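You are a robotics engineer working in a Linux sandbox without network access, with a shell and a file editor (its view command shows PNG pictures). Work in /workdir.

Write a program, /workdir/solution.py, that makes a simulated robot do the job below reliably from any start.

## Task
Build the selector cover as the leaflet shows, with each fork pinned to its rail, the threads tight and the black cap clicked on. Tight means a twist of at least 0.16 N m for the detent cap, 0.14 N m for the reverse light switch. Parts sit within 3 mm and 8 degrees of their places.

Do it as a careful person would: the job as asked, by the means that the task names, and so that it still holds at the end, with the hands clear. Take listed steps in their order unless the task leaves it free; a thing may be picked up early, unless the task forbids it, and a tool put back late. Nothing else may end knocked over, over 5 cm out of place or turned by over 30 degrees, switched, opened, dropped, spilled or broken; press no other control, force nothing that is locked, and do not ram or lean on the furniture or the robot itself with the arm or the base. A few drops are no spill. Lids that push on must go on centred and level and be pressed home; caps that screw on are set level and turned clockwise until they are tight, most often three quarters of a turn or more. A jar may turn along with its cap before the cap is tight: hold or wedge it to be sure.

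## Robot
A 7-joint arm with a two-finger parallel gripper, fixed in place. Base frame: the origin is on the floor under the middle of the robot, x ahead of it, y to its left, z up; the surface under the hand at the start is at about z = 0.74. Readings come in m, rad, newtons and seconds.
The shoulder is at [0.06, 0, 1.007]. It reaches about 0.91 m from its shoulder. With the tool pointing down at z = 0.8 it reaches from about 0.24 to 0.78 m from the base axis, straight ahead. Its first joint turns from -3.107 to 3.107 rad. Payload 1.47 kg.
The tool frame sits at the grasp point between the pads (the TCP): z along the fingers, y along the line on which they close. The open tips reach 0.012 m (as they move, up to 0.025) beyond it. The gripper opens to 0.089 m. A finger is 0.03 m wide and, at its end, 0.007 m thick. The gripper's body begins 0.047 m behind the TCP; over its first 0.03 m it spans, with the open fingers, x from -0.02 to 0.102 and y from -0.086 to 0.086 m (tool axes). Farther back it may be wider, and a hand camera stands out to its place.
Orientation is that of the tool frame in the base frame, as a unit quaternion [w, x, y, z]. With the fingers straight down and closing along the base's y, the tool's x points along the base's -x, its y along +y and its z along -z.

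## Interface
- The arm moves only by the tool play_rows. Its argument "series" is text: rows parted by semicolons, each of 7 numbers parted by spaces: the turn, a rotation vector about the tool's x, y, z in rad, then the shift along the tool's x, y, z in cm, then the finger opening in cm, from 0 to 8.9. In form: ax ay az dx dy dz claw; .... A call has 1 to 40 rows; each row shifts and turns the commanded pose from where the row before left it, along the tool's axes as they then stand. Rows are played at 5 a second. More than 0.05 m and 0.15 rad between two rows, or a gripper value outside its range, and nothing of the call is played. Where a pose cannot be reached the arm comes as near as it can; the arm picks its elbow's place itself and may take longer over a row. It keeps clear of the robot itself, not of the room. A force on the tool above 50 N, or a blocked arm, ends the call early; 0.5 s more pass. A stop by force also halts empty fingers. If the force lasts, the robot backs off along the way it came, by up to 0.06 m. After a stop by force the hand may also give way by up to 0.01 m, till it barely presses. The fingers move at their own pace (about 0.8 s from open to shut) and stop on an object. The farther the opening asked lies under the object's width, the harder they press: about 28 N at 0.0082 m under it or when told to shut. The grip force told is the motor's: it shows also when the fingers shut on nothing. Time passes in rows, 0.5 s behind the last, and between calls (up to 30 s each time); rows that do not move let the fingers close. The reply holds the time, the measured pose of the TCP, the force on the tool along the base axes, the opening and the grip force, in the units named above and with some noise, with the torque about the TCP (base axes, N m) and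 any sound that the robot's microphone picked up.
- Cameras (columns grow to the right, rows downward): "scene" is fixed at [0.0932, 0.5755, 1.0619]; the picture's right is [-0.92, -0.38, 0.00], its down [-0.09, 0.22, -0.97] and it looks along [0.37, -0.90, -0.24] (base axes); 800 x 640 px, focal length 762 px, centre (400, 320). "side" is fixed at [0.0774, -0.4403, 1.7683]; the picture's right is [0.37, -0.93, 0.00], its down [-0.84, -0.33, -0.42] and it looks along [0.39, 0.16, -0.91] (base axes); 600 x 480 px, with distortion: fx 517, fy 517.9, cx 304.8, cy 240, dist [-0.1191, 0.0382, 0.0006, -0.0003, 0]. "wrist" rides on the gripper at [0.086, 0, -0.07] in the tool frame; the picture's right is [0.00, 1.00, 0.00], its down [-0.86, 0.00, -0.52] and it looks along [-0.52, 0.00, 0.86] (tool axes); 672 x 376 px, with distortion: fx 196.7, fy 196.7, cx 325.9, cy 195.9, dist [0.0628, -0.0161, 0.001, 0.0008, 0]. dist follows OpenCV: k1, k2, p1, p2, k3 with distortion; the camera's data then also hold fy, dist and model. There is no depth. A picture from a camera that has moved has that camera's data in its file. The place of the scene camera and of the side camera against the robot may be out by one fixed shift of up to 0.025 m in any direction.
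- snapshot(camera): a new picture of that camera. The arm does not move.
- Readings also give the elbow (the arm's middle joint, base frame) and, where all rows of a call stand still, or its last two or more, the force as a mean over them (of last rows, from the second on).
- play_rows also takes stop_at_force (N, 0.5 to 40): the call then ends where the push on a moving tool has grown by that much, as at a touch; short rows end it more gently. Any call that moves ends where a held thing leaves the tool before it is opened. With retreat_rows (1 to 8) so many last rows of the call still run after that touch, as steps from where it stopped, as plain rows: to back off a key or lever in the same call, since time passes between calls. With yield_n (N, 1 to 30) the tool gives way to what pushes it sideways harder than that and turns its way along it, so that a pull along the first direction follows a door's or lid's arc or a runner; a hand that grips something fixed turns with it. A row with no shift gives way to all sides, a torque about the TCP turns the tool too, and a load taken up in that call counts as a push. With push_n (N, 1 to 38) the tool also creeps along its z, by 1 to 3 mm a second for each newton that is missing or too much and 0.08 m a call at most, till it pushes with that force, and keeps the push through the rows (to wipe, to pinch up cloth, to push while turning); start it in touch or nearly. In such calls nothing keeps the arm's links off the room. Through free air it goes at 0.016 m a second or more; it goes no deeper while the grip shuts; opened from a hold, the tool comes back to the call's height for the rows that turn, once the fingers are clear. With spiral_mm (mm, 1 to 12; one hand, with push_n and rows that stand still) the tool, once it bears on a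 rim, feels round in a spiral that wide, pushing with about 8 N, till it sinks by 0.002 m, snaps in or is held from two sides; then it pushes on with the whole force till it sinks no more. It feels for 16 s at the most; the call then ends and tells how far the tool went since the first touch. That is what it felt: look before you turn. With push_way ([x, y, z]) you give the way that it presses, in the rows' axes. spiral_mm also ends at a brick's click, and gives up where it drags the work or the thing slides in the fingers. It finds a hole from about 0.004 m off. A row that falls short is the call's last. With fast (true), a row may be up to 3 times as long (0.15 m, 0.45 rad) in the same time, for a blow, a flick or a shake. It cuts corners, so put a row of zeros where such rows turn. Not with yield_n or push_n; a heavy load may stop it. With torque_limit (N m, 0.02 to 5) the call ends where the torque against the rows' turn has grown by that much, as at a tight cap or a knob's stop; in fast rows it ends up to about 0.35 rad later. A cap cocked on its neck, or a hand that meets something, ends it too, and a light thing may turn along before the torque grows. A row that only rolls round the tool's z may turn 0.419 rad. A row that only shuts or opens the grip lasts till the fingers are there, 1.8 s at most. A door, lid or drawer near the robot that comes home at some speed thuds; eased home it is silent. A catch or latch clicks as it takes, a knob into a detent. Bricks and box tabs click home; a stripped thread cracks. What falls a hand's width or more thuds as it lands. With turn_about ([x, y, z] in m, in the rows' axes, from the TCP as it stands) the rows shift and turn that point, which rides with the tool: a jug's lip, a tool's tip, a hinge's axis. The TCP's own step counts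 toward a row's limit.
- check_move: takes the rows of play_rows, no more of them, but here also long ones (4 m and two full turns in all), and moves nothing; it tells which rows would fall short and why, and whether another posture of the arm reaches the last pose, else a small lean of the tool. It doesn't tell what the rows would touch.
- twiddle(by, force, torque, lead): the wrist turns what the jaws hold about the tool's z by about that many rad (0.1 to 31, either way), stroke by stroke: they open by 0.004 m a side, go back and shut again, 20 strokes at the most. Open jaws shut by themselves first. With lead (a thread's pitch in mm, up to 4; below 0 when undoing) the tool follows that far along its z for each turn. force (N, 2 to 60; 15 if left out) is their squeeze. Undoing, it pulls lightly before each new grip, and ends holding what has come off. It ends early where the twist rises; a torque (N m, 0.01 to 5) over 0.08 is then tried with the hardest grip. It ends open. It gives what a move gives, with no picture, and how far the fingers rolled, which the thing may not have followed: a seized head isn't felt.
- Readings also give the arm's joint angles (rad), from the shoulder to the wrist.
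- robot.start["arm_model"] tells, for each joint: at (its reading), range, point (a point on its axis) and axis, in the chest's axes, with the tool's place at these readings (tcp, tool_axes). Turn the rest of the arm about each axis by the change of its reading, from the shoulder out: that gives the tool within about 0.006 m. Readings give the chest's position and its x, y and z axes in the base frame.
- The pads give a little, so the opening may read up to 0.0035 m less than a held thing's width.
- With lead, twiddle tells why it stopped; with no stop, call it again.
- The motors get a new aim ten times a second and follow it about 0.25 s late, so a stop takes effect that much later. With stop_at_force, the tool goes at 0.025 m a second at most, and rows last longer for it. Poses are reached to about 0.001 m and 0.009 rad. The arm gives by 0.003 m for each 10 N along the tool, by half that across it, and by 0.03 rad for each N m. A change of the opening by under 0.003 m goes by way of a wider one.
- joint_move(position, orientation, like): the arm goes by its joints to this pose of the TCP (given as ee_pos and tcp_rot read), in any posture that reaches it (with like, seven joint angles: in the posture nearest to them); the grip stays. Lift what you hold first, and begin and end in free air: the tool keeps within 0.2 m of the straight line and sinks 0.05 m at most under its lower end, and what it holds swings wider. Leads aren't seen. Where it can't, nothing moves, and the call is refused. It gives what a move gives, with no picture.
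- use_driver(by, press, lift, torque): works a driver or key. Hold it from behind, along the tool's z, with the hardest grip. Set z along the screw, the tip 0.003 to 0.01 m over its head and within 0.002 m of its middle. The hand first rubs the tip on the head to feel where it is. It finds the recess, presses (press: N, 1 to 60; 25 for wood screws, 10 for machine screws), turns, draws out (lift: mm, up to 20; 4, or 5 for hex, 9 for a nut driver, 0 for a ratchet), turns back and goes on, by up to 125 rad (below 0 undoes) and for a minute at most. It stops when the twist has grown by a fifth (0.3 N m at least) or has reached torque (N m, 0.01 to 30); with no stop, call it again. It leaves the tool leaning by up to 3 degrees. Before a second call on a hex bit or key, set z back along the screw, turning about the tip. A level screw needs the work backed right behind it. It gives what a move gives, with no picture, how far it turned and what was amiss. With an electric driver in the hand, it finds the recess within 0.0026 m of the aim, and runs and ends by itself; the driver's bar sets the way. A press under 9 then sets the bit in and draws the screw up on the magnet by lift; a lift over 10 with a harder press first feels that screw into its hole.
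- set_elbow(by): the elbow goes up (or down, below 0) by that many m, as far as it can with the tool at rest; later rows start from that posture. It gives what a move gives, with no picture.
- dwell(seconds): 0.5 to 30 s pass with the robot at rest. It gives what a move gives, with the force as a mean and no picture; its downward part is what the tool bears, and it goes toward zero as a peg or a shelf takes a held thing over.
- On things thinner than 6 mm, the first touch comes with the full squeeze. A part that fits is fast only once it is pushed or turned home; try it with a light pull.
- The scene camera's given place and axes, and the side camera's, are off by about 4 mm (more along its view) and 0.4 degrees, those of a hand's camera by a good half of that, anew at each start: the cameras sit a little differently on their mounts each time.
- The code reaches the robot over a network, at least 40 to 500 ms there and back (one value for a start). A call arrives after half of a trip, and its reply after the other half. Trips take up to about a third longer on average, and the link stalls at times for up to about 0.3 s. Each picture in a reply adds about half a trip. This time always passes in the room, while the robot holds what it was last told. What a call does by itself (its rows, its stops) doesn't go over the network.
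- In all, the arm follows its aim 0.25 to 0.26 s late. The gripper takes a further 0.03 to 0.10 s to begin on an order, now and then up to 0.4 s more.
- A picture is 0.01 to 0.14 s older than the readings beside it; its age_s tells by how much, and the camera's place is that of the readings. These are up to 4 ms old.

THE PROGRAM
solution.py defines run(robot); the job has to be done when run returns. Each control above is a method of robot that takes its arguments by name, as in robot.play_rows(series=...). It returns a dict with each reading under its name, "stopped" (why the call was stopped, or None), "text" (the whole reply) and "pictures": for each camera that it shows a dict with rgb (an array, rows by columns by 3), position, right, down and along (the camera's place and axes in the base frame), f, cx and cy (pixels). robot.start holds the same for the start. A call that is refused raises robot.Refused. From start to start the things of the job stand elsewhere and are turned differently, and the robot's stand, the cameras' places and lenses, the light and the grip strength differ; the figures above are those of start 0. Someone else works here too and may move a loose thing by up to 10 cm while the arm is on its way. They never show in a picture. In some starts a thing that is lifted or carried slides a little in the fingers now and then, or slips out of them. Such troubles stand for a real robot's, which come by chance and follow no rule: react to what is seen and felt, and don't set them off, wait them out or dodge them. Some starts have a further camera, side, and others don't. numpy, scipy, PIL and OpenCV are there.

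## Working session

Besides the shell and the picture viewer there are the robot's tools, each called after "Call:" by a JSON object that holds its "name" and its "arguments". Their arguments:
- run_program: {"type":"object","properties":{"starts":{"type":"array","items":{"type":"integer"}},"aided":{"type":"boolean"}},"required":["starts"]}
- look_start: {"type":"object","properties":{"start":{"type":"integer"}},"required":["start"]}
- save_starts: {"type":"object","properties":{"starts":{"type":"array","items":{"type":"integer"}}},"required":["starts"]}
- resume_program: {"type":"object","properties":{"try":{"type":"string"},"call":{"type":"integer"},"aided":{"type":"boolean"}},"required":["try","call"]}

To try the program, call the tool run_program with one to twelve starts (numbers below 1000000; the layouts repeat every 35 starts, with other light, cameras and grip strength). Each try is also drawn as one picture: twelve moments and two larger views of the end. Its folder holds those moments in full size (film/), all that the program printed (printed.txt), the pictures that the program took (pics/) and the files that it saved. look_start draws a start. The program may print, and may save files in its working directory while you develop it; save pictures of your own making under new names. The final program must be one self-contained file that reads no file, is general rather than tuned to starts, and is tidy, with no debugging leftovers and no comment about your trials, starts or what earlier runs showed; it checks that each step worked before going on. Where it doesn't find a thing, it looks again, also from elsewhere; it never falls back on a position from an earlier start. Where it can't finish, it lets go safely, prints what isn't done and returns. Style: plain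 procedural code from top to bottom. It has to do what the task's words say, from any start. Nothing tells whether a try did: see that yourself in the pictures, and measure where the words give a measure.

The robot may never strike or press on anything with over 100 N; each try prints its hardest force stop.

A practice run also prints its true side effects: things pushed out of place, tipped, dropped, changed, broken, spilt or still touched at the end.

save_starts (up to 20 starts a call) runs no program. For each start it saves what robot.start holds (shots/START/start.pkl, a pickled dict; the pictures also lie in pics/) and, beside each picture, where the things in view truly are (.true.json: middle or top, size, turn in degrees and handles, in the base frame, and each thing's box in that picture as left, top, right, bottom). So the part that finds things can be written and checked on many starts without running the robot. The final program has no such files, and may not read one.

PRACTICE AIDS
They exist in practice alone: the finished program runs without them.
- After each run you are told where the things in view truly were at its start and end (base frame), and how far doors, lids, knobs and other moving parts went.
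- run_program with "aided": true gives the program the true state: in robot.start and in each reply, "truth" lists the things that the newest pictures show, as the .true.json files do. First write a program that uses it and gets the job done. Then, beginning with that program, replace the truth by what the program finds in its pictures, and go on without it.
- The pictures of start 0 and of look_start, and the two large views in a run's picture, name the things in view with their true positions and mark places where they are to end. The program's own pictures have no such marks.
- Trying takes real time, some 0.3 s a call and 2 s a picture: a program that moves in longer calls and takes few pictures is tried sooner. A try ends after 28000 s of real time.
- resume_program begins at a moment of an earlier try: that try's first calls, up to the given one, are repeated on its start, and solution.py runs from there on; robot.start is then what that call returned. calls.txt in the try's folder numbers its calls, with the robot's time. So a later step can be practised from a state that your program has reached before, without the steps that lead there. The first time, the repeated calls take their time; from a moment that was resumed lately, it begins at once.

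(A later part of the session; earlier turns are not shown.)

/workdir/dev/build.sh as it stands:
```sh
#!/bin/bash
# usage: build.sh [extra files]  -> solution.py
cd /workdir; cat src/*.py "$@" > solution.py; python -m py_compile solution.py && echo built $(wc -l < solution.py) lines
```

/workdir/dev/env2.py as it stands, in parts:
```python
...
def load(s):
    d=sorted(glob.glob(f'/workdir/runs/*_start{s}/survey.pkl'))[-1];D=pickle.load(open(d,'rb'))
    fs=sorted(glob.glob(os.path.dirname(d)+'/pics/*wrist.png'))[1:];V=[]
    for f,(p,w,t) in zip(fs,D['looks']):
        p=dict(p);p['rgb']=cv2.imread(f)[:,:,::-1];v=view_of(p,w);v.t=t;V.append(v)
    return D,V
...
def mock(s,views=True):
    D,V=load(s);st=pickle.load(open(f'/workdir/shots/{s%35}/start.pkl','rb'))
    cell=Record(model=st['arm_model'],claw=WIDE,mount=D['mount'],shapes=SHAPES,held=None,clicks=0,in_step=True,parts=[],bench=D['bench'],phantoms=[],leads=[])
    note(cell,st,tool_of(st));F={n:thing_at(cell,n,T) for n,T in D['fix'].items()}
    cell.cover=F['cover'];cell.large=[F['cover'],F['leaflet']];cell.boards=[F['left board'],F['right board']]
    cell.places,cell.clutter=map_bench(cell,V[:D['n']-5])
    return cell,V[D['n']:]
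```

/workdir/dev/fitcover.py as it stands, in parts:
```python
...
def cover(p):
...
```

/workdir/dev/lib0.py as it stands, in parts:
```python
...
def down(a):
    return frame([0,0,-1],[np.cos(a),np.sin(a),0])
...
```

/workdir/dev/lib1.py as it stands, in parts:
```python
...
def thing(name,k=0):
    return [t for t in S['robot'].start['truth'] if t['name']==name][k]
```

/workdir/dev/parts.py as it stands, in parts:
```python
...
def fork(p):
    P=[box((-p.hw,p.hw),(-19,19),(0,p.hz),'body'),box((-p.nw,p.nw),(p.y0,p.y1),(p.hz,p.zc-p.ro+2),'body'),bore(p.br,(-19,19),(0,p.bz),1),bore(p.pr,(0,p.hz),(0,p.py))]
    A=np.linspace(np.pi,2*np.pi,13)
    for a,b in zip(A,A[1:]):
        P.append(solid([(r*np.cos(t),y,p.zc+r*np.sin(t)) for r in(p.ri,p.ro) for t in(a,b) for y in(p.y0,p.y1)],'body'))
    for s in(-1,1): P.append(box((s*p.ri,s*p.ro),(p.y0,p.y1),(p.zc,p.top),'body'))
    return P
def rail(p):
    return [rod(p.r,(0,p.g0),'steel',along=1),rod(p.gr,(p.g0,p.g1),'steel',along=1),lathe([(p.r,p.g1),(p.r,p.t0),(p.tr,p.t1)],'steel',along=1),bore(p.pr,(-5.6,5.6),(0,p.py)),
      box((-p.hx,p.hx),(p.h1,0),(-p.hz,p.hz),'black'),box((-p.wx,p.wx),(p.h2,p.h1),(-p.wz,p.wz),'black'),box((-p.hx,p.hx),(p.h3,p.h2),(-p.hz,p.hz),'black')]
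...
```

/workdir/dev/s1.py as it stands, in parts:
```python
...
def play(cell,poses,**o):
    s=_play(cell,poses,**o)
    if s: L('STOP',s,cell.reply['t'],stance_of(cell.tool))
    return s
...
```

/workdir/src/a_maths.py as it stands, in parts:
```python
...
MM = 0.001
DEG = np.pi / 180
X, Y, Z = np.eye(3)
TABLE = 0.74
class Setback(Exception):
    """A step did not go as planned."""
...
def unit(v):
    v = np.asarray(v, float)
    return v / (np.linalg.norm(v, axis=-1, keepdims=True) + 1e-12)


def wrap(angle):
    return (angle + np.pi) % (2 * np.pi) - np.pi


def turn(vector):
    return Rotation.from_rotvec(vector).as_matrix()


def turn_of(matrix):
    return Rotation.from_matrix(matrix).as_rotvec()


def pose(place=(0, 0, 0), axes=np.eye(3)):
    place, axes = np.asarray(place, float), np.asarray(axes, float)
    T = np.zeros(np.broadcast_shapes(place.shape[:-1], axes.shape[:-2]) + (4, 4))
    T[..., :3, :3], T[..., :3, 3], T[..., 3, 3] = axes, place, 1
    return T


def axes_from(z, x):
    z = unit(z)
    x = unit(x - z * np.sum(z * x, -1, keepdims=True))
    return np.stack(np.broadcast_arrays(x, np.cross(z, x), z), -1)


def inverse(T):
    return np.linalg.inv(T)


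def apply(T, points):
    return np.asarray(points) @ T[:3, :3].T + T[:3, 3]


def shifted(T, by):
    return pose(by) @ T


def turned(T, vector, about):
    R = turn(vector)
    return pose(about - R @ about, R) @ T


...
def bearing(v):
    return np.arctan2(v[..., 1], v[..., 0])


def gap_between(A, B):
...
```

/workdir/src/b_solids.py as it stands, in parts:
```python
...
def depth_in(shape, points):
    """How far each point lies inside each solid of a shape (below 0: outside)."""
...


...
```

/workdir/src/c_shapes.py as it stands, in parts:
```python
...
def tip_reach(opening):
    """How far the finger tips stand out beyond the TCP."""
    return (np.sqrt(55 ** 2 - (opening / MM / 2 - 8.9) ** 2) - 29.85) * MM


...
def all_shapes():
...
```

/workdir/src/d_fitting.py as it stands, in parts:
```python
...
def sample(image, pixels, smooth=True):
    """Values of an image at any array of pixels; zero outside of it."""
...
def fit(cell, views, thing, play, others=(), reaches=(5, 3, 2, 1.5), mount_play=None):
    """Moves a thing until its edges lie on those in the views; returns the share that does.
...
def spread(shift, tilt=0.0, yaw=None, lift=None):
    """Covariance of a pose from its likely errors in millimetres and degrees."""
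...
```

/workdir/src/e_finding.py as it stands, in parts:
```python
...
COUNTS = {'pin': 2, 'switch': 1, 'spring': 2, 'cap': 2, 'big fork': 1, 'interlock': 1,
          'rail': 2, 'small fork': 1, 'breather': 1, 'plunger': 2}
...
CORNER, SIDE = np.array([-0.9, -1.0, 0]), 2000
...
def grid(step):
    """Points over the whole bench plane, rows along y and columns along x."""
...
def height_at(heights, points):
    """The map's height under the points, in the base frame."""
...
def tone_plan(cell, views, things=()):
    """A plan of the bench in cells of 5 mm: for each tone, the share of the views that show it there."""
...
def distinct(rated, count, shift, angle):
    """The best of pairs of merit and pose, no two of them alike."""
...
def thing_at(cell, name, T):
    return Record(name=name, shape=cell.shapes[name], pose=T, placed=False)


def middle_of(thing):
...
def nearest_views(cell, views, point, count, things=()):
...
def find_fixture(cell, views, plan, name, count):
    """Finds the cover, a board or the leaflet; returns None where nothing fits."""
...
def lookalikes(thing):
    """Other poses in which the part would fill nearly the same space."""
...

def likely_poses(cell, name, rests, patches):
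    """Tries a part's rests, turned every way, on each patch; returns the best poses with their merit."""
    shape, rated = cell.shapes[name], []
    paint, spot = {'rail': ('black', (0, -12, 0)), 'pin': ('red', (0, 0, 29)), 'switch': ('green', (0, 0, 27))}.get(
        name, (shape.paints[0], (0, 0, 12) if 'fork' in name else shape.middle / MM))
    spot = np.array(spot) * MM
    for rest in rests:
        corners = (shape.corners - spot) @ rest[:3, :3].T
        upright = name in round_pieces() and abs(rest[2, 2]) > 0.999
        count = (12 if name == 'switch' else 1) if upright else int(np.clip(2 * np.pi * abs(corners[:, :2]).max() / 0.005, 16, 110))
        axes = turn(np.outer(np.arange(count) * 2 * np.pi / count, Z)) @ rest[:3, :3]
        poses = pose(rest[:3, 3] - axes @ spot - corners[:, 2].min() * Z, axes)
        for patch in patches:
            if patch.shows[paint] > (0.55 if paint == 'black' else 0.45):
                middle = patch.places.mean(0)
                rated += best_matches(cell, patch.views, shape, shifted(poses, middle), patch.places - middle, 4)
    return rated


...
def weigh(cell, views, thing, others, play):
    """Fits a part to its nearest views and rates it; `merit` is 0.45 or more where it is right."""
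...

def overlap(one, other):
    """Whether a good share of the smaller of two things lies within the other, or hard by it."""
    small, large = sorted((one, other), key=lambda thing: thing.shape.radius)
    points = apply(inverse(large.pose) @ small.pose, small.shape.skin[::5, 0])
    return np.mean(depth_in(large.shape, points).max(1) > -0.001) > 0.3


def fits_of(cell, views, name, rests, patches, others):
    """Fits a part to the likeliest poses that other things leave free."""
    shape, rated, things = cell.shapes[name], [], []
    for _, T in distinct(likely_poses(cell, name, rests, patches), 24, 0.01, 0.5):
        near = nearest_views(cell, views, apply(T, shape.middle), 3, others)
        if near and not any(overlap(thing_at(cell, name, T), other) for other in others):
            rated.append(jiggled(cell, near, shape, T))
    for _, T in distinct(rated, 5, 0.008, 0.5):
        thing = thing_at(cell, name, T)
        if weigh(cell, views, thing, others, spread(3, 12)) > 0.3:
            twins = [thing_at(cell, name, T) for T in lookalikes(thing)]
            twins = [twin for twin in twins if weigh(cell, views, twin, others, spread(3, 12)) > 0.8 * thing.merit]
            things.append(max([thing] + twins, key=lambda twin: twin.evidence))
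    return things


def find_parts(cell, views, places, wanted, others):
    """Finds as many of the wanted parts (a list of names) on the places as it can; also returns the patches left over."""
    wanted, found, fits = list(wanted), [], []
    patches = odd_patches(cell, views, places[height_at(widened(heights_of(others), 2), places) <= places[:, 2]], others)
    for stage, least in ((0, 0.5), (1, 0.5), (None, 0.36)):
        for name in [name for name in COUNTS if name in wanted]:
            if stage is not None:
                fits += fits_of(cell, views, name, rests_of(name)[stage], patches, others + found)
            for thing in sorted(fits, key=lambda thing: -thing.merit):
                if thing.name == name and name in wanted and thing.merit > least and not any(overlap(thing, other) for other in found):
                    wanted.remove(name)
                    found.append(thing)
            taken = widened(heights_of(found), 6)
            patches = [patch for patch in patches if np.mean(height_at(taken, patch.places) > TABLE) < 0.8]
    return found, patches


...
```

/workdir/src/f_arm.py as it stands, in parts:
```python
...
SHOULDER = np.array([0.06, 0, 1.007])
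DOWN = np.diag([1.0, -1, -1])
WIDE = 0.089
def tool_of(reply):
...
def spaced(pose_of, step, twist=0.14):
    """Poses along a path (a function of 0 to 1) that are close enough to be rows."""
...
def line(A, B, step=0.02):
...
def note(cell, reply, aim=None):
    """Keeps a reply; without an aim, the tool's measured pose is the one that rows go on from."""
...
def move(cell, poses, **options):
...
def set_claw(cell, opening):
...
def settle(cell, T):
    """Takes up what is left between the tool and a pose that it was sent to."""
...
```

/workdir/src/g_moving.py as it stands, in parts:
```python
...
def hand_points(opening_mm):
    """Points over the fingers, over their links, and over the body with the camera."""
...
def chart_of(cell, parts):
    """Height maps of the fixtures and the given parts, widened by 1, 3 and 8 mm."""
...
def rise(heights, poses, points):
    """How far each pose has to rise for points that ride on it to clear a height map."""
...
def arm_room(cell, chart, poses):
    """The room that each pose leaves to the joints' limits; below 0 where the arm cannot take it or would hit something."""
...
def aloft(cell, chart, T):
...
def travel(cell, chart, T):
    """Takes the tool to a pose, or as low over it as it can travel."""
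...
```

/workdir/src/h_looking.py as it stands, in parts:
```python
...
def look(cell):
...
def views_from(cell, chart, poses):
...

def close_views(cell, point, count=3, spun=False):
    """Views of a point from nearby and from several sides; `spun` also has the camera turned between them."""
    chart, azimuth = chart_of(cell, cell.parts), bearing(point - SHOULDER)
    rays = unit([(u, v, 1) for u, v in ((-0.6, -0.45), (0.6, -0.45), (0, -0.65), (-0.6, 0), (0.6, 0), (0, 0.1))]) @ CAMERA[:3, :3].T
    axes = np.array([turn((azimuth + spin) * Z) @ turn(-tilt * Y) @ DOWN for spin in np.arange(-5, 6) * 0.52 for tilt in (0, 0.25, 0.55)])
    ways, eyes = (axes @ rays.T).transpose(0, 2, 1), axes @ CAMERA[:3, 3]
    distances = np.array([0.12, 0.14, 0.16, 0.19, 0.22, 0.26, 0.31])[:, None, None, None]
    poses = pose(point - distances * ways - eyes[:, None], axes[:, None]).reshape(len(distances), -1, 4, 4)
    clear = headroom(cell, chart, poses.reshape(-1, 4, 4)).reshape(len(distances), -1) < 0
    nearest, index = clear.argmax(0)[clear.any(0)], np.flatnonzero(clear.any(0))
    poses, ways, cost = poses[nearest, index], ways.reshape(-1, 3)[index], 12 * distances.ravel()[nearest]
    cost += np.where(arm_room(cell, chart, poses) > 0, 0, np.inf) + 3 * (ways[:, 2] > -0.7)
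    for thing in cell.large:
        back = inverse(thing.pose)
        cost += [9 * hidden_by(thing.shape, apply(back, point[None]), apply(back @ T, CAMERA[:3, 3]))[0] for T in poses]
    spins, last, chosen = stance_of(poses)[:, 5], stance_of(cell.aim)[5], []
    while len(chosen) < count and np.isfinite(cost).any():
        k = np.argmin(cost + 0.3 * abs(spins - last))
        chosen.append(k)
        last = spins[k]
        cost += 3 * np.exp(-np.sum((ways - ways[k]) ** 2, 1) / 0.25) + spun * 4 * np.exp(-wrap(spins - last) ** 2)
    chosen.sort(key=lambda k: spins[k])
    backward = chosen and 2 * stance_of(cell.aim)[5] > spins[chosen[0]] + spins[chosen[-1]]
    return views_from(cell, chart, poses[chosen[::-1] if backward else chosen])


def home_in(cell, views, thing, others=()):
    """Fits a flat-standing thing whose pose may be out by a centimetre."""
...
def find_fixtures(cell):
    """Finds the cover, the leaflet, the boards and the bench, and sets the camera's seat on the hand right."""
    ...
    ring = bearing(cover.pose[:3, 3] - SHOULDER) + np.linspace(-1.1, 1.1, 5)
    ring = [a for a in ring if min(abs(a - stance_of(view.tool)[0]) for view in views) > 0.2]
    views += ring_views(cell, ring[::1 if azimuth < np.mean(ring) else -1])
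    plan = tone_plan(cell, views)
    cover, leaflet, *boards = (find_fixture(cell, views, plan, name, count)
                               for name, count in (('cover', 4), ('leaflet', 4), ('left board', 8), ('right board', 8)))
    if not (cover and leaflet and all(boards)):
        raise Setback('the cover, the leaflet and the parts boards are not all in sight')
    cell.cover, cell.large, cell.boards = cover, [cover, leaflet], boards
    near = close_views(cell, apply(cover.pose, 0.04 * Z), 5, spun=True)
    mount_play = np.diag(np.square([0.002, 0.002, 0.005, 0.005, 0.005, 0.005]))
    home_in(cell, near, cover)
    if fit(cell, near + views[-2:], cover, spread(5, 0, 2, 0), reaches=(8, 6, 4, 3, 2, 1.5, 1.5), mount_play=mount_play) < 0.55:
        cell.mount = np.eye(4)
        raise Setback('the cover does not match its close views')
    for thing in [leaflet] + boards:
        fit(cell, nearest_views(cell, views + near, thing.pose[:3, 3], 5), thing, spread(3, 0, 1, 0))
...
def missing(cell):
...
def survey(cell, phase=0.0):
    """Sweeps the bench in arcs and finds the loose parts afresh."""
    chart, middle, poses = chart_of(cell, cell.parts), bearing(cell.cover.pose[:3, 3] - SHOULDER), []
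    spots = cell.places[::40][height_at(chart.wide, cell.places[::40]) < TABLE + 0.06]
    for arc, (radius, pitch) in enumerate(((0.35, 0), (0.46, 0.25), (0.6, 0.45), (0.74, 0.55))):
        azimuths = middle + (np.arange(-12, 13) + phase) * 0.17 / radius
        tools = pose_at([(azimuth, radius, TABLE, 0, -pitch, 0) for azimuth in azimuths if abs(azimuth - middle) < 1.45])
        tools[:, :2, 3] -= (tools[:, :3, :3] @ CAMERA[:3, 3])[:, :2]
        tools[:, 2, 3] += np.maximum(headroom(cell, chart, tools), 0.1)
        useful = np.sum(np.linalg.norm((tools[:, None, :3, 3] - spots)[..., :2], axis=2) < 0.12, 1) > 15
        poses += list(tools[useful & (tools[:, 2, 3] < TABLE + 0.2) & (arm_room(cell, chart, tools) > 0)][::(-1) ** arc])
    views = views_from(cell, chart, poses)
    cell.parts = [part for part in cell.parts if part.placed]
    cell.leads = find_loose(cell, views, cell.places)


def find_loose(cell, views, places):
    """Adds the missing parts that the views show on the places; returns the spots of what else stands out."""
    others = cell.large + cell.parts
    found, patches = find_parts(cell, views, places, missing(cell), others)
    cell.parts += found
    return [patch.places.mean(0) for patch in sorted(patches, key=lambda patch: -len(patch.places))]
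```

```bash
cd /workdir; cat > src/i_planning.py <<'E'


# ---------------------------------------------------------------- choosing a grasp

# Where each part may be gripped: point, closing axis, width, axis of symmetry, like turns about it, cost.
GRIPS = {'pin': [((0, 0, 29.3), X, 12.6, Z, 24, 0)],
         'plunger': [((0, 0, 23), X, 11.8, Z, 24, 0), ((0, 0, 16), X, 11.8, Z, 24, 0.3)],
         'spring': [((0, 0, 8), X, 10.4, Z, 24, 0)],
         'cap': [((0, 0, 27), X, 27.8, Z, 24, 0), ((0, 0, 19), X, 28.4, Z, 24, 0.3)],
         'breather': [((0, 0, 8), X, 19.6, Z, 24, 0)],
         'interlock': [((0, 0, 27), X, 14, Z, 24, 0)],
         'switch': [((0, 0, 17), Y, 23.9, Z, 6, 0), ((0, 0, 28), X, 19.6, Z, 24, 0.5)],
         'fork': [((0, -6, 14), X, 24, Z, 1, 0), ((0, 0, 14), Y, 38, Z, 1, 0.5)],
         'rail': [((0, y, 0), X, 12, Y, 24, abs(y - 48) / 20) for y in (22, 38, 52, 72)] + [((0, -15, 0), X, 19.6, Y, 1, 3)]}
PLAY = 0.010


def grips_of(cell, name):
    """A part's grips, each as tool poses in the part's frame: by lean about the closing axis and by spot on the pad."""
    grips, skin = [], cell.shapes[name].skin[::2, 0]
    side, depth = np.array([(u, d) for u in (0, -5, 5, -9, 9, -12, 12) for d in (5, 2, 3.5, 7, 10)]).T
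    for point, closing, width, axis, turns, cost in GRIPS[name.split()[-1]]:
        point, width = np.array(point) * MM, width * MM
        leans = turn(np.outer(np.arange(24) * 15 * DEG, closing)) @ axes_from(-Z, np.cross(Z, closing))
        if turns == 1:
            leans = np.concatenate([leans, leans @ turn(np.pi * Z)])
        spots = np.outer(side * MM, X) + np.outer(tip_reach(width) - depth * MM, Z)
        holds = pose(point - (leans @ spots.T).transpose(0, 2, 1), leans[:, None])
        proud = skin[abs((skin - point) @ closing) > width / 2 + 0.0008]
        x, _, z = np.moveaxis((proud - holds[:, :, None, :3, 3]) @ holds[..., :3, :3], -1, 0)
        fouls = ((abs(x) < 0.016) & (z < tip_reach(width) + 0.0005)).any(-1)
        costs = cost + 0.8 * (side / 12) ** 2 + np.interp(depth, (2, 3.5, 5, 7), (2, 0.5, 0.15, 0)) + np.where(fouls, np.inf, 0)
        grips.append(Record(holds=holds, costs=costs, width=width, axis=axis, turns=turns, closing=closing))
    return grips


def pose_costs(cell, chart, tools, opening, slack=0.0):
    """Costs of tool poses (in rows of one orientation), and how far each has to stay short, up to `slack`."""
    lean, skew = np.arccos(np.clip(-tools[:, 0, 2, 2], -1, 1)), np.arcsin(np.clip(abs(tools[:, 0, 2, 1]), 0, 1))
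    costs, lifts = np.full(tools.shape[:2], np.inf), np.zeros(tools.shape[:2])
    rows = np.flatnonzero((lean < 70 * DEG) & (skew < 33 * DEG))
    if len(rows):
        room = arm_room(cell, chart, tools[rows, 0])
        cost = (lean[rows] / 0.8) ** 2 + (skew[rows] / 0.25) ** 2 + np.interp(room, (-0.04, 0.1, 0.4), (2, 0.5, 0))
        costs[rows] = np.where(room > -0.04, cost, np.inf)[:, None]
    fingers, links, body = hand_points(round(opening / MM))
    for points, heights, gap in ((fingers[:48], chart.fine, 1), (body, chart.wide, 4), (links, chart.near, 2), (fingers, chart.fine, 1)):
        left = np.isfinite(costs)
        lifts[left] = np.maximum(lifts[left], rise(heights, tools[left], points) + gap * MM)
        costs[lifts > slack] = np.inf
    left = np.isfinite(costs)
    for points, heights in ((fingers[::2], chart.near), (links[::2], chart.wide)):
        costs[left] += rise(heights, tools[left], points) > lifts[left]
    return costs + 250 * lifts, lifts


def turn_costs(cell, charts, poses, grip, turns, slack=0.0):
    """Costs of holding a part through its poses, for each like turn of the grip; also those holds and their lifts."""
    R = poses[0][:3, :3]
    across = np.cross(grip.axis, grip.closing)
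    level = np.arctan2(-(R @ grip.closing)[2], (R @ across)[2]) if turns == 24 else 0
    holds = pose(0 * X, turn(np.outer(level + np.arange(turns) * 2 * np.pi / turns, grip.axis)))[:, None, None] @ grip.holds
    rated = [pose_costs(cell, chart, (T @ holds).reshape(-1, *holds.shape[2:]), grip.width + PLAY, slack) for chart, T in zip(charts, poses)]
    costs, lifts = np.mean(rated, 0).reshape(2, *holds.shape[:3])
    return costs, holds, lifts


def charts_with(cell, part, poses):
    others = [other for other in cell.parts if other is not part]
    return [chart_of(cell, others + [thing_at(cell, part.name, T)]) for T in poses]


def station(cell, part, poses, slack=0.0, grips=None):
    """For each way to grip a part: the cost of the best like turn that holds it through the poses."""
    charts, fields = charts_with(cell, part, poses), []
    for grip in grips or cell.grips[part.name]:
        turns = grip.turns if poses[0] is part.pose or grip.turns == 1 else 24
        costs, holds, lifts = (a.reshape(turns, -1, *a.shape[3:]) for a in turn_costs(cell, charts, poses, grip, turns, slack))
        best = costs.argmin(0), np.arange(costs.shape[1])
        fields.append((costs[best] + grip.costs.ravel() / 2, np.float32(holds[best]), lifts[best], np.full(costs.shape[1], grip.width)))
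    costs, holds, lifts, widths = map(np.concatenate, zip(*fields))
    return Record(poses=poses, costs=costs, holds=holds, lifts=lifts, widths=widths, slack=slack)


def transfer(start, end):
    """The best grasp that serves at two stations."""
    k = np.argmin(start.costs + end.costs)
    hold, end_hold = (pose(T[:3, 3], Rotation.from_matrix(T[:3, :3]).as_matrix()) for T in (start.holds[k], end.holds[k]))
    return Record(cost=start.costs[k] + end.costs[k], hold=hold, width=start.widths[k], end=end,
                  goal=end.poses[0] @ end_hold @ inverse(hold), lift=end.lifts[k])


def in_corridor(cell, points):
    """Which points lie where a rail and the fingers that hold it have to pass."""
    x, y, _ = np.moveaxis(apply(inverse(cell.cover.pose), points), -1, 0)
    return (abs(x) < 0.075) & (y > -0.24) & (y < 0) & (sum(part.placed and part.name == 'rail' for part in cell.parts) < 2)


def spare_poses(cell, part):
    """Poses in which a part can be set down for a while: on the clearest spots, and in the boards' sockets."""
    points = grid(5)
    unknown = [thing_at(cell, 'cap', pose(lead)) for lead in cell.leads]
    chart = chart_of(cell, [other for other in cell.parts if other is not part] + unknown)
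    heights, (along, depth, _) = height_at(chart.near, points), np.moveaxis(apply(inverse(cell.bench), points), -1, 0)
    free = (abs(along) < 0.5) & (depth > 0.02) & (depth < 0.45) & ~in_corridor(cell, points)
    clearance = 0.005 * sum(cv2.distanceTransform(np.uint8(free & (abs(heights - level) < MM)), cv2.DIST_L2, 5) for level in (TABLE, TABLE + 0.01))
    merit = np.minimum(clearance, 0.05) - 0.15 * np.maximum(abs(np.linalg.norm((points - SHOULDER)[..., :2], axis=-1) - 0.48), 0.08)
    stands = [] if part.name in ('pin', 'plunger', 'rail', 'interlock') else [np.eye(3)]
    lies = [] if part.name in ('big fork', 'small fork', 'switch') else [turn((-1 if part.name == 'rail' else 90) * DEG * X)]
    poses = []
    for _ in range(3):
        k = np.unravel_index(merit.argmax(), merit.shape)
        spot = points[k] + (heights[k] - TABLE) * Z
        merit[np.linalg.norm(points - spot, axis=-1) < 0.12] = -1
        for rest in stands + lies:
            for yaw in np.arange(0, 360, 360 if rest[2, 2] == 1 and 'fork' not in part.name else 60) * DEG:
                R = turn((bearing(spot - SHOULDER) + np.pi / 2 + yaw) * Z) @ rest
                T = pose(spot - (R @ part.shape.middle) * [1, 1, 0] - (part.shape.corners @ R[2]).min() * Z, R)
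                if sample(clearance, (apply(T, part.shape.edges[::9, 0]) - CORNER)[:, :2] / 0.005 - 0.5).min() > 0.008:
                    poses.append(T)
    for board, s in zip(cell.boards, (1, -1)):
        if part.name in ('pin', 'plunger'):
            T = board.pose @ pose(np.array([s * (85 if part.name == 'pin' else 25), -15, 10]) * MM)
            crowded = any(depth_in(other.shape, apply(inverse(other.pose) @ T, 0.015 * Z[None])).max() > -0.015
                          for other in cell.parts if other is not part)
            if not crowded and not in_corridor(cell, T[:3, 3]):
                poses.append(T)
    return poses


def spare_stations(cell, part):
    in_socket = part.name in ('pin', 'plunger')
    return [station(cell, part, [T], 0.005 if in_socket and T[2, 2] > 0.9 else 0.001) for T in spare_poses(cell, part)]


def next_move(cell, part, goals):
    """The first move of the cheapest way to one of the goal stations, by way of spare places if need be."""
    start = station(cell, part, [part.pose])
    moves = [transfer(start, goal) for goal in goals]
    if 5 < min(move.cost for move in moves) and np.isfinite(start.costs).any():
        spares = spare_stations(cell, part)
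        onward = np.array([3 + min(np.min(spare.costs + goal.costs) for goal in goals) for spare in spares])
        links = np.array([[3 + np.min(one.costs + other.costs) for other in spares] for one in spares])
        for spare, rest, row in zip(spares, onward, links):
            moves.append(transfer(start, spare))
            moves[-1].cost += min(rest, np.min(row + onward))
    return min(moves, key=lambda move: move.cost)
E
bash dev/build.sh dev/s1.py
```

```text
built 1344 lines
```

```bash
cd /workdir; python - <<'E'
p='src/h_looking.py';s=open(p).read()
s=s.replace('''def close_views(cell, point, count=3, spun=False):''','''def close_views(cell, point, count=3, least=0.12, spun=False):''')
s=s.replace("distances = np.array([0.12, 0.14, 0.16, 0.19, 0.22, 0.26, 0.31])[:, None, None, None]","distances = least + np.array([0, 0.02, 0.04, 0.07, 0.1, 0.14, 0.19])[:, None, None, None]")
a=s.index("    views = views_from(cell, chart, poses)\n    cell.parts = [part")
s=s[:a]+'''    views = views_from(cell, chart, poses)
    cell.parts, cell.leads = [part for part in cell.parts if part.placed], []
    find_loose(cell, views, cell.places)


def find_loose(cell, views, places):
    """Adds the missing parts that the views show on the places, and keeps what else stands out as leads."""
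    found, patches = find_parts(cell, views, places, missing(cell), cell.large + cell.parts)
    cell.parts += found
    leads = [Record(point=patch.places.mean(0), shows=patch.shows) for patch in sorted(patches, key=lambda patch: -len(patch.places))]
    cell.leads = leads + [lead for lead in cell.leads if np.linalg.norm(places - lead.point, axis=1).min() > 0.01]


def forget(cell, part):
    cell.parts = [other for other in cell.parts if other is not part]


def refresh(cell, views, point, radius):
    """Brings what is known of the loose parts around a point up to date."""
    for part in [part for part in cell.parts if not part.placed and np.linalg.norm(middle_of(part) - point) < radius]:
        others = cell.large + [other for other in cell.parts if other is not part]
        if len(nearest_views(cell, views, middle_of(part), 2, others)) > 1:
            forget(cell, part)
            part = best_twin(cell, views, part, others, spread(2, 6))
            if part.merit > 0.4:
                cell.parts.append(part)
    if missing(cell):
        find_loose(cell, views, cell.places[np.linalg.norm((cell.places - point)[:, :2], axis=1) < radius])


def loose(cell, name):
    return sorted((part for part in cell.parts if part.name == name and not part.placed), key=lambda part: part.misses - part.merit)


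def closely_seen(cell, name, point):
    """The loose part of this kind that close views show at or near a point, or None."""
    for least, radius in ((0.12, 0.07), (0.22, 0.14)):
        refresh(cell, close_views(cell, point, 3, least), point, radius)
        near = [(np.linalg.norm(middle_of(part) - point), k) for k, part in enumerate(loose(cell, name))]
        if near and min(near)[0] < radius:
            return loose(cell, name)[min(near)[1]] if least == 0.12 and min(near)[0] < 0.04 else None
    return None


def locate(cell, name):
    """A loose part of this kind, just seen from close by; looks further afield as long as there is none."""
    paint, followed, surveys = mark_of(cell, name)[0], 0, 0
    for _ in range(16):
        leads = [lead for lead in cell.leads if lead.shows[paint] > 0.45]
        if loose(cell, name):
            part = closely_seen(cell, name, middle_of(loose(cell, name)[0]))
            if part:
                return part
        elif leads and followed < 4:
            followed += 1
            refresh(cell, close_views(cell, leads[0].point + 0.01 * Z), leads[0].point, 0.07)
            cell.leads = [lead for lead in cell.leads if np.linalg.norm(lead.point - leads[0].point) > 0.04]
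        elif surveys < 2:
            followed, surveys = 0, surveys + 1
            survey(cell, surveys * 0.4)
    raise Setback(f'no {name} is in sight')


def track_cover(cell, views):
    """Follows the cover, and the parts in it, if it has shifted; returns whether the views show it."""
    cover = thing_at(cell, 'cover', cell.cover.pose)
    others = cell.parts + [cell.held] * bool(cell.held)
    if fit(cell, views, cover, spread(1.5, 0, 1, 0), others, reaches=(4, 3, 2, 1.5)) < 0.55:
        home_in(cell, views, cover, others)
        if fit(cell, views, cover, spread(3, 0, 2, 0), others, reaches=(4, 3, 2, 1.5)) < 0.5:
            return False
    move_cover(cell, cover.pose)
    return True


def move_cover(cell, T):
    for part in cell.parts:
        if part.placed:
            part.pose = T @ inverse(cell.cover.pose) @ part.pose
    cell.cover.pose = T


def refind_cover(cell):
    """Finds the cover again after it has been moved."""
    views = close_views(cell, cell.cover.pose[:3, 3], 3, 0.3)
    cover = find_fixture(cell, views, tone_plan(cell, views), 'cover', 6)
    if cover:
        move_cover(cell, cover.pose)
    if not track_cover(cell, close_views(cell, apply(cell.cover.pose, 0.04 * Z), 3, 0.16)):
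        raise Setback('the cover is not where it was')
'''
open(p,'w').write(s)
p='src/e_finding.py';s=open(p).read()
s=s.replace("return Record(name=name, shape=cell.shapes[name], pose=T, placed=False)","return Record(name=name, shape=cell.shapes[name], pose=T, placed=False, merit=0, misses=0)")
s=s.replace('''def likely_poses(cell, name, rests, patches):''','''def mark_of(cell, name):
    """The paint by which a part is best told, and a spot that has it."""
    shape = cell.shapes[name]
    paint, spot = {'rail': ('black', (0, -12, 0)), 'pin': ('red', (0, 0, 29)), 'switch': ('green', (0, 0, 27))}.get(
        name, (shape.paints[0], (0, 0, 12) if 'fork' in name else shape.middle / MM))
    return paint, np.array(spot) * MM


def likely_poses(cell, name, rests, patches):''')
s=s.replace('''    shape, rated = cell.shapes[name], []
    paint, spot = {'rail': ('black', (0, -12, 0)), 'pin': ('red', (0, 0, 29)), 'switch': ('green', (0, 0, 27))}.get(
        name, (shape.paints[0], (0, 0, 12) if 'fork' in name else shape.middle / MM))
    spot = np.array(spot) * MM
''','''    shape, rated, (paint, spot) = cell.shapes[name], [], mark_of(cell, name)
''')
s=s.replace('''    shape, rated, things = cell.shapes[name], [], []
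''','''    shape, rated = cell.shapes[name], []
''')
a=s.index("    for _, T in distinct(rated, 5, 0.008, 0.5):");b=s.index("def find_parts")
s=s[:a]+'''    return [best_twin(cell, views, thing_at(cell, name, T), others, spread(3, 12)) for _, T in distinct(rated, 5, 0.008, 0.5)]


'''+s[b:]
s=s.replace('''def overlap(''','''def best_twin(cell, views, thing, others, play):
    """Weighs a part, and returns it or the lookalike of it that the views bear out better."""
    if weigh(cell, views, thing, others, play) < 0.3:
        return thing
    twins = [Record(**vars(thing) | {'pose': T}) for T in lookalikes(thing)]
    twins = [twin for twin in twins if weigh(cell, views, twin, others, play) > 0.8 * thing.merit]
    return max([thing] + twins, key=lambda twin: twin.evidence)


def overlap(''')
open(p,'w').write(s)
p='src/i_planning.py';s=open(p).read()
s=s.replace("pose(lead)) for lead","pose(lead.point)) for lead")
open(p,'w').write(s)
E
cat > src/j_handling.py <<'E'


# ---------------------------------------------------------------- handling parts

def reach(cell, T):
    """Lowers the tool to a pose and sets it there exactly; a touch on the way is a setback."""
    if not play(cell, line(cell.aim, T, 0.004), stop_at_force=4):
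        settle(cell, T)
    elif gap_between(cell.tool, T)[0] > 0.003:
        raise Setback('the hand met something on its way down')


def withdraw(cell):
    move(cell, line(cell.aim, aloft(cell, chart_of(cell, cell.parts), cell.aim), 0.012))


def holds(cell, width):
    return cell.reply['gripper_force'] > 4 and -0.0035 < cell.reply['grip_width'] - width < 0.003


def shut_on(cell, part, width, squeeze=0.0085):
    set_claw(cell, width - squeeze)
    if not holds(cell, width):
        raise Setback(f'the fingers did not close on the {part.name}')


def take(cell, part, hold, width):
    """Grips a part with the tool at `hold` in the part's frame, if a last look still shows it there."""
    cell.claw = width + PLAY
    travel(cell, chart_of(cell, cell.parts), part.pose @ hold)
    seen = thing_at(cell, part.name, part.pose)
    others = cell.large + [other for other in cell.parts if other is not part]
    if 0 < fit(cell, [look(cell)], seen, spread(0.5, 1), others, reaches=(2, 1.5)) < 0.3:
        raise Setback(f'the {part.name} is no longer where it was')
    reach(cell, part.pose @ hold)
    shut_on(cell, part, width)


def pick_up(cell, part, plan):
    """Takes a part up; the jaws centre it, but leave it as it lies between the pads."""
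    part.misses += 1
    take(cell, part, plan.hold, plan.width)
    miss = inverse(cell.tool) @ part.pose @ plan.hold
    part.in_hand = pose(miss[:3, 3] * [1, 0, 1], turn(turn_of(miss[:3, :3]) * Y)) @ inverse(plan.hold)
    part.width, part.origin, cell.held = plan.width, part.pose, part
    forget(cell, part)
    withdraw(cell)


def measure_held(cell, view):
    """Fits the held part to a view, also as it would hang after sliding or swinging between the pads."""
    part, R = cell.held, view.tool[:3, :3]
    pad = apply(view.tool, (tip_reach(part.width) - 0.005) * Z)
    sag = axes_from(R[:, 1], -Z)
    best = 0
    for slide, swing in ((0, 0), (2, 0), (4.5, 0), (8, 0), (1, -6), (1, 6), (1, -14), (1, 14)):
        slid = bool(slide)
        errors = [(0.5 + 2 * slid) * MM, (0.5 + 0.3 * slid) * MM, 0.15 * MM, 0.3 * DEG, 0.3 * DEG, (0.7 + 3 * slid) * DEG]
        frame = np.kron(np.eye(2), sag)
        guess = thing_at(cell, part.name, shifted(turned(view.tool @ part.in_hand, swing * DEG * R[:, 1], pad), slide * MM * sag[:, 0]))
        support = fit(cell, [view], guess, frame @ np.diag(np.square(errors)) @ frame.T, reaches=(3, 2, 1.5, 1.5)) - 0.1 * slid
        if not slid or support > max(best, 0.35):
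            best, part.pose = support, guess.pose
    part.in_hand = inverse(view.tool) @ part.pose


def sight(cell, local):
    """Looks at the cover and the held part; returns the tool pose that puts the part at a pose in the cover's frame."""
    view = look(cell)
    measure_held(cell, view)
    if not holds(cell, cell.held.width):
        raise Setback(f'the {cell.held.name} is no longer between the fingers')
    if not track_cover(cell, [view]):
        cell.cover.lost = True
        raise Setback('the cover is not where it was')
    return cell.cover.pose @ local @ inverse(cell.held.in_hand)


def line_up(cell, local):
    """Carries the held part over a pose in the cover's frame and sights it there."""
    travel(cell, chart_of(cell, cell.parts), cell.cover.pose @ local @ inverse(cell.held.in_hand))
    return sight(cell, local)


def let_go(cell):
    part, cell.held = cell.held, None
    part.pose = cell.tool @ part.in_hand
    cell.parts.append(part)
    set_claw(cell, part.width + PLAY)
    withdraw(cell)


def feel(cell, by, force, step=0.0012):
    """Creeps along a shift till the tool is pushed back; returns whether it was."""
    return bool(play(cell, line(cell.aim, shifted(cell.aim, by), step), stop_at_force=force))


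def set_down(cell, plan):
    """Puts the held part on a spare place."""
    travel(cell, chart_of(cell, cell.parts), plan.goal @ inverse(cell.held.in_hand))
    measure_held(cell, look(cell))
    T = plan.goal @ inverse(cell.held.in_hand)
    reach(cell, shifted(T, (plan.lift + 0.006) * Z))
    feel(cell, -(0.006 if plan.lift > 0.001 else 0.009) * Z, 2.5)
    let_go(cell)


def put_aside(cell):
    """Sets the held part down wherever its present grasp allows, else where it came from."""
    part, hold = cell.held, inverse(cell.held.in_hand)
    grip = Record(**vars(cell.grips[part.name][0]) | dict(holds=hold[None, None], costs=np.zeros(1), width=part.width, closing=hold[:3, 1]))
    here = Record(costs=np.zeros(1), holds=hold[None], widths=[part.width])
    plans = [transfer(here, station(cell, part, [T], 0.005, [grip])) for T in spare_poses(cell, part)]
    set_down(cell, min(plans + [Record(cost=20, goal=part.origin, lift=0)], key=lambda plan: plan.cost))


def search_offsets(first, second):
    """Sideways shifts at which to try a fit again."""
    return [radius * MM * (np.cos(angle) * first + np.sin(angle) * second) for radius, angle in
            [(0, 0), (0, 0)] + [(0.9, k * np.pi / 2) for k in (0, 2, 1, 3)] + [(1.7, k * np.pi / 2 + 0.8) for k in (0, 2, 1, 3)]]


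def lower_in(cell, step, plan):
    """Lowers the held part into its seat, trying around it where the part is held up."""
    local = inverse(cell.cover.pose) @ plan.goal
    for offset in search_offsets(unit(np.cross(cell.aim[:3, 1], Z)), cell.aim[:3, 1]):
        T = shifted(line_up(cell, local), offset)
        reach(cell, shifted(T, (step.depth + 0.004) * Z))
        feel(cell, -(step.depth + 0.004 - (plan.lift if plan.lift > 0.0005 else -0.002)) * Z, 5)
        if cell.tool[2, 3] - T[2, 3] < plan.lift + step.leeway:
            return let_go(cell)
    raise Setback(f'the {step.name} does not go into its seat')


def poke(cell, part, start, by, force):
    """Pushes a part with the shut fingers, their tips going from a point along a shift."""
    spins = np.arange(0, 360, 15) if by[2] else (90, 270)
    axes = np.array([cell.cover.pose[:3, :3] @ turn(spin * DEG * Z) @ turn(tilt * DEG * Y) @ DOWN for spin in spins for tilt in (0, -8, 8, -16, 16)])
    tools = pose(start - tip_reach(0) * axes[..., 2], axes)[:, None]
    others = chart_of(cell, [other for other in cell.parts if other is not part])
    costs = pose_costs(cell, others, tools, 0)[0] + pose_costs(cell, others, shifted(tools, 0.6 * by), 0)[0]
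    if not np.isfinite(costs).any():
        raise Setback(f'there is no room to push the {part.name}')
    cell.claw = 0.0
    travel(cell, chart_of(cell, cell.parts), tools[costs.argmin(), 0])
    reach(cell, tools[costs.argmin(), 0])
    play(cell, line(cell.aim, shifted(cell.aim, by - 0.014 * unit(by)), 0.003), stop_at_force=force) or feel(cell, 0.014 * unit(by), force)
    move(cell, line(cell.aim, shifted(cell.aim, -0.004 * unit(by))))
    withdraw(cell)


def recover(cell):
    """After a setback: frees the hand and lifts it clear."""
    if cell.held and not holds(cell, cell.held.width):
        part, cell.held = cell.held, None
        part.pose = shifted(cell.tool @ part.in_hand, (TABLE + 0.01 - middle_of(thing_at(cell, part.name, cell.tool @ part.in_hand))[2]) * Z)
        cell.parts.append(part)
    if not cell.held:
        set_claw(cell, max(cell.claw, cell.reply['grip_width'] + PLAY))
    withdraw(cell)
    if cell.cover.lost:
        refind_cover(cell)
        cell.cover.lost = False
    if cell.held:
        put_aside(cell)
E
cat > src/k_building.py <<'E'


# ---------------------------------------------------------------- the rails

RAIL_OUT, RAIL_IN = -0.134, -0.073


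def clear_corridor(cell, seat):
    """Sets aside the loose parts that stand in the way of a rail."""
    point = apply(seat, -0.09 * Y)
    refresh(cell, close_views(cell, point * [1, 1, 0] + (TABLE + 0.015) * Z, 3, 0.18), point, 0.13)
    for _ in range(8):
        for part in [part for part in cell.parts if not part.placed]:
            x, y, z = apply(inverse(seat) @ part.pose, part.shape.edges[:, 0]).T
            if np.any((z > -0.014) & (y > -0.17) & (y < 0) & (abs(x) < np.where(y > -0.13, 0.03, 0.016))):
                break
        else:
            return
        part = closely_seen(cell, part.name, middle_of(part))
        if part:
            start = station(cell, part, [part.pose])
            plan = min((transfer(start, spare) for spare in spare_stations(cell, part)), key=lambda plan: plan.cost, default=None)
            if not plan or np.isinf(plan.cost):
                raise Setback(f'the {part.name} cannot be taken out of the way of the rail')
            pick_up(cell, part, plan)
            set_down(cell, plan)


def slide_in(cell, step, plan):
    """Feeds the held rail through the front post and well into its fork."""
    local, way = inverse(cell.cover.pose) @ plan.goal, cell.cover.pose[:3, 1]
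    reach(cell, shifted(line_up(cell, local), 0.003 * Z))
    T = sight(cell, local)
    move(cell, line(cell.aim, T))
    settle(cell, T)
    for offset in search_offsets(Z, cell.cover.pose[:3, 0]):
        gone = (cell.tool[:3, 3] - T[:3, 3]) @ way
        move(cell, line(cell.aim, shifted(cell.aim, offset)))
        if not feel(cell, (RAIL_IN - RAIL_OUT - gone) * way, 6, 0.0015) or (cell.tool[:3, 3] - T[:3, 3]) @ way > 0.05:
            return let_go(cell)
        gone = (cell.tool[:3, 3] - T[:3, 3]) @ way
        move(cell, line(cell.aim, shifted(T, (gone - 0.004) * way)))
    move(cell, line(cell.aim, T, 0.004))
    raise Setback('the rail does not go through its fork')


def roll_of(part, seat):
    """How far a rail is rolled from having its pin hole upright."""
    hole = seat[:3, :3].T @ part.pose[:3, 2]
    return wrap(2 * np.arctan2(hole[0], hole[2])) / 2


def home_rail(cell, step, part, seat):
    """Turns a rail that sticks in the cover till its pin hole stands upright, then pushes it home."""
    roll, out = roll_of(part, seat), -(inverse(seat) @ part.pose)[1, 3]
    square = seat @ pose(-out * Y)
    if abs(roll) > 18 * DEG:
        poses = [square @ pose(0 * Y, turn(angle * Y)) for angle in (roll, roll - np.clip(roll, -45 * DEG, 45 * DEG))]
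        shaft = station(cell, part, poses, grips=cell.grips['rail'][:1])
        plan = transfer(shaft, shaft)
        if np.isinf(plan.cost):
            raise Setback('there is no room to turn the rail')
        part.pose = poses[0]
        take(cell, part, plan.hold, plan.width)
        part.pose = poses[1]
        move(cell, spaced(lambda f: turned(cell.aim, f * turn_of(poses[1][:3, :3] @ poses[0][:3, :3].T), seat[:3, 3]), 0.01, 0.08))
    elif abs(roll) > 4 * DEG and not hasattr(part, 'squared'):
        head = station(cell, part, [square], grips=cell.grips['rail'][-1:])
        plan = transfer(head, head)
        if np.isinf(plan.cost):
            raise Setback('there is no room to square the rail')
        part.pose = square
        take(cell, part, plan.hold, plan.width)
        part.squared = True
    elif out > 0.0012:
        poke(cell, part, apply(square, [0, -0.046, -0.004]), (out + 0.012) * seat[:3, 1], 6)
        part.pose = seat @ pose(0 * Y, turn(roll * Y))
        return False
    else:
        return True
    set_claw(cell, plan.width + PLAY)
    withdraw(cell)
    return False


# ---------------------------------------------------------------- the threads

PITCH = 0.0015


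def stroke_of(cell, part, low):
    """The longest clockwise stroke for which there is room, down to the pose `low`: first hold, width and angle."""
    grip = cell.grips[part.name][0]
    leans = [0, 1, 23, 2, 22]
    few = Record(**vars(grip) | dict(holds=grip.holds[leans][:, [0, 2, 3]]))
    poses = [part.pose, low]
    costs, holds, _ = turn_costs(cell, charts_with(cell, part, poses), poses, few, 24)
    step, options = 24 // grip.turns, []
    for lean, depth in np.ndindex(costs.shape[1:]):
        for first in range(0, 24, step):
            run = costs[(first - np.arange(24)) % 24, lean, depth]
            length = min(np.argmin(np.append(np.isfinite(run), False)) - 1, 21) // step * step
            if length > 1:
                options.append((run[:length + 1].mean() + 20 / length + 3 * (lean > 0) - 0.3 * depth, first, lean, depth, length))
    if not options:
        raise Setback(f'there is no room to turn the {part.name}')
    _, first, lean, depth, length = min(options)
    return holds[first, lean, depth], grip.width, length * 15 * DEG


def twist(cell, axis, angle, sink, row, **options):
    """Turns the tool clockwise about an upright axis, sinking as it goes; returns the angle reached and any stop."""
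    before, start = cell.reply['joint angles'][6], cell.tool
    stop = play(cell, spaced(lambda f: shifted(turned(cell.aim, -f * angle * Z, axis), -f * sink * Z), 0.02, row), **options)
    reached, rolled = -turn_of(cell.tool[:3, :3] @ start[:3, :3].T)[2], cell.reply['joint angles'][6] - before
    return reached + 2 * np.pi * round((rolled - reached) / (2 * np.pi)), stop


def mean_twist(cell, axis):
    """The torque that the tool bears about an upright axis, as a mean of several readings."""
    torques = []
    for _ in range(8):
        reply = cell.robot.dwell(seconds=0.5)
        torques.append(reply['wrist_torque'][2] + np.cross(cell.tool[:3, 3] - axis, reply['force'])[2])
    return np.mean(torques)


def screw_down(cell, step, part, seat):
    """Runs a threaded part down stroke by stroke, then tightens it and measures the twist."""
    high = (inverse(seat) @ part.pose)[2, 3]
    if hasattr(part, 'twist') and part.twist > step.twist and high < 0.0012:
        return True
    yaw = pose(0 * Z, turn(bearing(part.pose[:3, 0]) * Z))
    low, axis = pose(seat[:3, 3]) @ yaw, seat[:3, 3]
    part.pose = shifted(low, high * Z)
    hold, width, angle = stroke_of(cell, part, low)
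    take(cell, part, hold, width)
    for _ in range(int(30 / angle) + 2):
        sink = min(PITCH * angle / (2 * np.pi), max(high, 0))
        reached, stop = twist(cell, axis, angle, sink + 0.0003, 0.14, torque_limit=0.09)
        high -= sink * reached / angle
        if stop and angle - reached > 0.5:
            break
        set_claw(cell, width + PLAY)
        back = np.pi / 3 * np.ceil(reached / (np.pi / 3) - 0.1) if part.name == 'switch' else reached
        twist(cell, axis, -min(back, angle), 0, 0.42, fast=True)
        settle(cell, shifted(low, max(high, 0) * Z) @ hold)
        shut_on(cell, part, width)
    twist(cell, axis, 0.5, 0, 0.04, torque_limit=step.limit)
    borne = mean_twist(cell, axis)
    set_claw(cell, width + PLAY)
    part.twist = borne - mean_twist(cell, axis)
    part.pose = shifted(turned(low, -reached * Z, axis), max(high, 0) * Z)
    withdraw(cell)
    return False


# ---------------------------------------------------------------- the other seats

def press_home(cell, step, part, seat):
    """Presses a part down that has not sunk to its seat, or that has yet to click."""
    high = (inverse(seat) @ part.pose)[2, 3]
    if high < 0.0013 and (part.name != 'breather' or cell.clicks):
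        return True
    if not step.press:
        part.placed = False
        raise Setback(f'the {part.name} does not lie in its seat')
    top = apply(seat, (high + part.shape.corners[:, 2].max() + 0.006) * Z)
    poke(cell, part, top, -(high + 0.015) * Z, step.press)
    return False


# ---------------------------------------------------------------- the job

def step_of(name, place, depth, **details):
    """A step: the part, its seat in the cover's frame, and how deep it goes in (mm).

    `slack` is how far short of the seat the fingers may let go, `leeway` how far short it may stop, and
    `thread` how far it stands over its seat before it is screwed down.
    """
    axes = turn(np.pi / 2 * Y) if name == 'interlock' else np.eye(3)
    usual = dict(slack=0, leeway=0.0015, thread=0, press=0, enter=lower_in, finish=press_home)
    return Record(name=name, seat=pose(np.array(place) * MM, axes), depth=depth * MM, **usual | details)


def leaflet_steps():
    sides = (-34, 34)
    return [step_of('big fork', (-34, -11, 27.6), 4), step_of('small fork', (34, -11, 27.6), 4),
            *[step_of('rail', (x, -62, 40), 0, enter=slide_in, finish=home_rail) for x in sides],
            *[step_of('pin', (x, -21, 28.2), 24, slack=0.012, leeway=0.004, press=12) for x in sides],
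            step_of('interlock', (-27, -53, 39.7), 20),
            *[step_of('plunger', (x, 50, 44.5), 18, slack=0.008, leeway=0.004, press=5) for x in sides],
            *[step_of('spring', (x, 50, 72.3), 11, slack=0.005, leeway=0.003, press=3) for x in sides],
            *[step_of('cap', (x, 50, 54), 30, thread=0.005, twist=0.16, limit=0.3, finish=screw_down) for x in sides],
            step_of('switch', (-90, -38, 20), 6, thread=0.004, twist=0.14, limit=0.15, finish=screw_down),
            step_of('breather', (90, -38, 26.7), 9, leeway=0.004, press=22)]


def goals_of(cell, step, part):
    """The stations at which a step's part can be handed over to the cover."""
    seat = cell.cover.pose @ shifted(step.seat, step.thread * Z)
    if step.name == 'rail':
        return [station(cell, part, [seat @ pose(RAIL_OUT * Y), seat @ pose(RAIL_IN * Y)])]
    ends = [seat] + [seat @ turned(pose(), np.pi * X, part.shape.middle)] * (step.name in ('spring', 'interlock'))
    return [station(cell, part, [T], step.slack) for T in ends]


def bring(cell, step):
    """Moves a step's part into the cover and returns it, or to a spare place on its way there."""
    if step.name == 'rail':
        clear_corridor(cell, cell.cover.pose @ step.seat)
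    part = locate(cell, step.name)
    goals = goals_of(cell, step, part)
    plan = next_move(cell, part, goals)
    if np.isinf(plan.cost):
        part.misses += 1
        raise Setback(f'there is no way to grip the {step.name}')
    pick_up(cell, part, plan)
    if not any(plan.end is goal for goal in goals):
        return set_down(cell, plan)
    step.enter(cell, step, plan)
    part.placed = True
    if (inverse(cell.cover.pose @ step.seat) @ part.pose)[2, 2] < 0:
        part.pose = part.pose @ turned(pose(), np.pi * (Y if step.name == 'rail' else X), part.shape.middle)
    return part


def inspect(cell, step, part):
    """Finds how a part that was put in stands in the cover; a setback if it is not in line with its seat."""
    views = close_views(cell, middle_of(part), 2)
    if not track_cover(cell, views):
        cell.cover.lost = True
        raise Setback('the cover is not where it was')
    seat, others = cell.cover.pose @ step.seat, cell.large + [other for other in cell.parts if other is not part]
    if step.name == 'rail':
        starts = [part.pose @ pose(y * Y, turn(roll * Y)) for y in (0, -0.004) for roll in (0, np.pi / 2)]
    else:
        starts = [pose(seat[:3, 3] + high * Z, part.pose[:3, :3]) for high in np.arange(0, part.pose[2, 3] - seat[2, 3] + 0.004, 0.0025)]
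    guesses = [thing_at(cell, part.name, T) for T in [part.pose] + starts]
    supports = [fit(cell, views, guess, spread(1.5, 3), others, reaches=(3, 2, 1.5, 1.5)) for guess in guesses]
    part.pose = guesses[np.argmax(supports)].pose
    off = inverse(seat) @ part.pose
    axis = 1 if step.name == 'rail' else 2
    aside = apply(off, part.shape.middle) - part.shape.middle
    if max(supports) < 0.4 or np.linalg.norm(np.delete(aside, axis)) > 0.0025 or off[axis, axis] < np.cos(7 * DEG):
        part.placed = False
        raise Setback(f'the {part.name} is not in line with its seat')
    return seat


def carry_out(cell, step):
    """Works at one step of the leaflet till it is seen to be done."""
    part, setbacks = None, 0
    for _ in range(24):
        try:
            if setbacks and not cell.ready:
                recover(cell)
            cell.ready = True
            if not (part and part.placed):
                part = bring(cell, step)
            if part and step.finish(cell, step, part, inspect(cell, step, part)):
                return
        except Setback as setback:
            print(f'{step.name}: {setback}')
            setbacks, cell.ready = setbacks + 1, False
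            if setbacks > 7:
                break
    raise Setback(f'the {step.name} could not be fitted')


def connect(robot):
    cell = Record(robot=robot, model=robot.start['arm_model'], shapes=all_shapes(), mount=np.eye(4), claw=WIDE, in_step=True,
                  held=None, clicks=0, ready=True, parts=[], leads=[], boards=[], large=[], clutter=np.uint16(0))
    cell.grips = {name: grips_of(cell, name) for name in COUNTS}
    note(cell, robot.start, tool_of(robot.start))
    return cell


def run(robot):
    cell, steps = connect(robot), leaflet_steps()
    try:
        find_fixtures(cell)
        survey(cell)
        while steps:
            carry_out(cell, steps[0])
            steps.pop(0)
    except Setback as setback:
        print(f'Stopped: {setback}. Not done: {", ".join(step.name for step in steps)}.')
    play(cell, line(cell.aim, shifted(cell.aim, 0.05 * Z)))
E
sed -i 's/    cell.cover, cell.large, cell.boards = cover, \[cover, leaflet\], boards/    cell.cover, cell.large, cell.boards, cover.lost = cover, [cover, leaflet], boards, False/' src/h_looking.py
sed -i 's/^    chart, azimuth = chart_of(cell, cell.parts), bearing(point - SHOULDER)/    cell.claw = cell.claw if cell.held else WIDE\n&/' src/h_looking.py
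bash dev/build.sh dev/s1.py
```

```text
built 1886 lines
```

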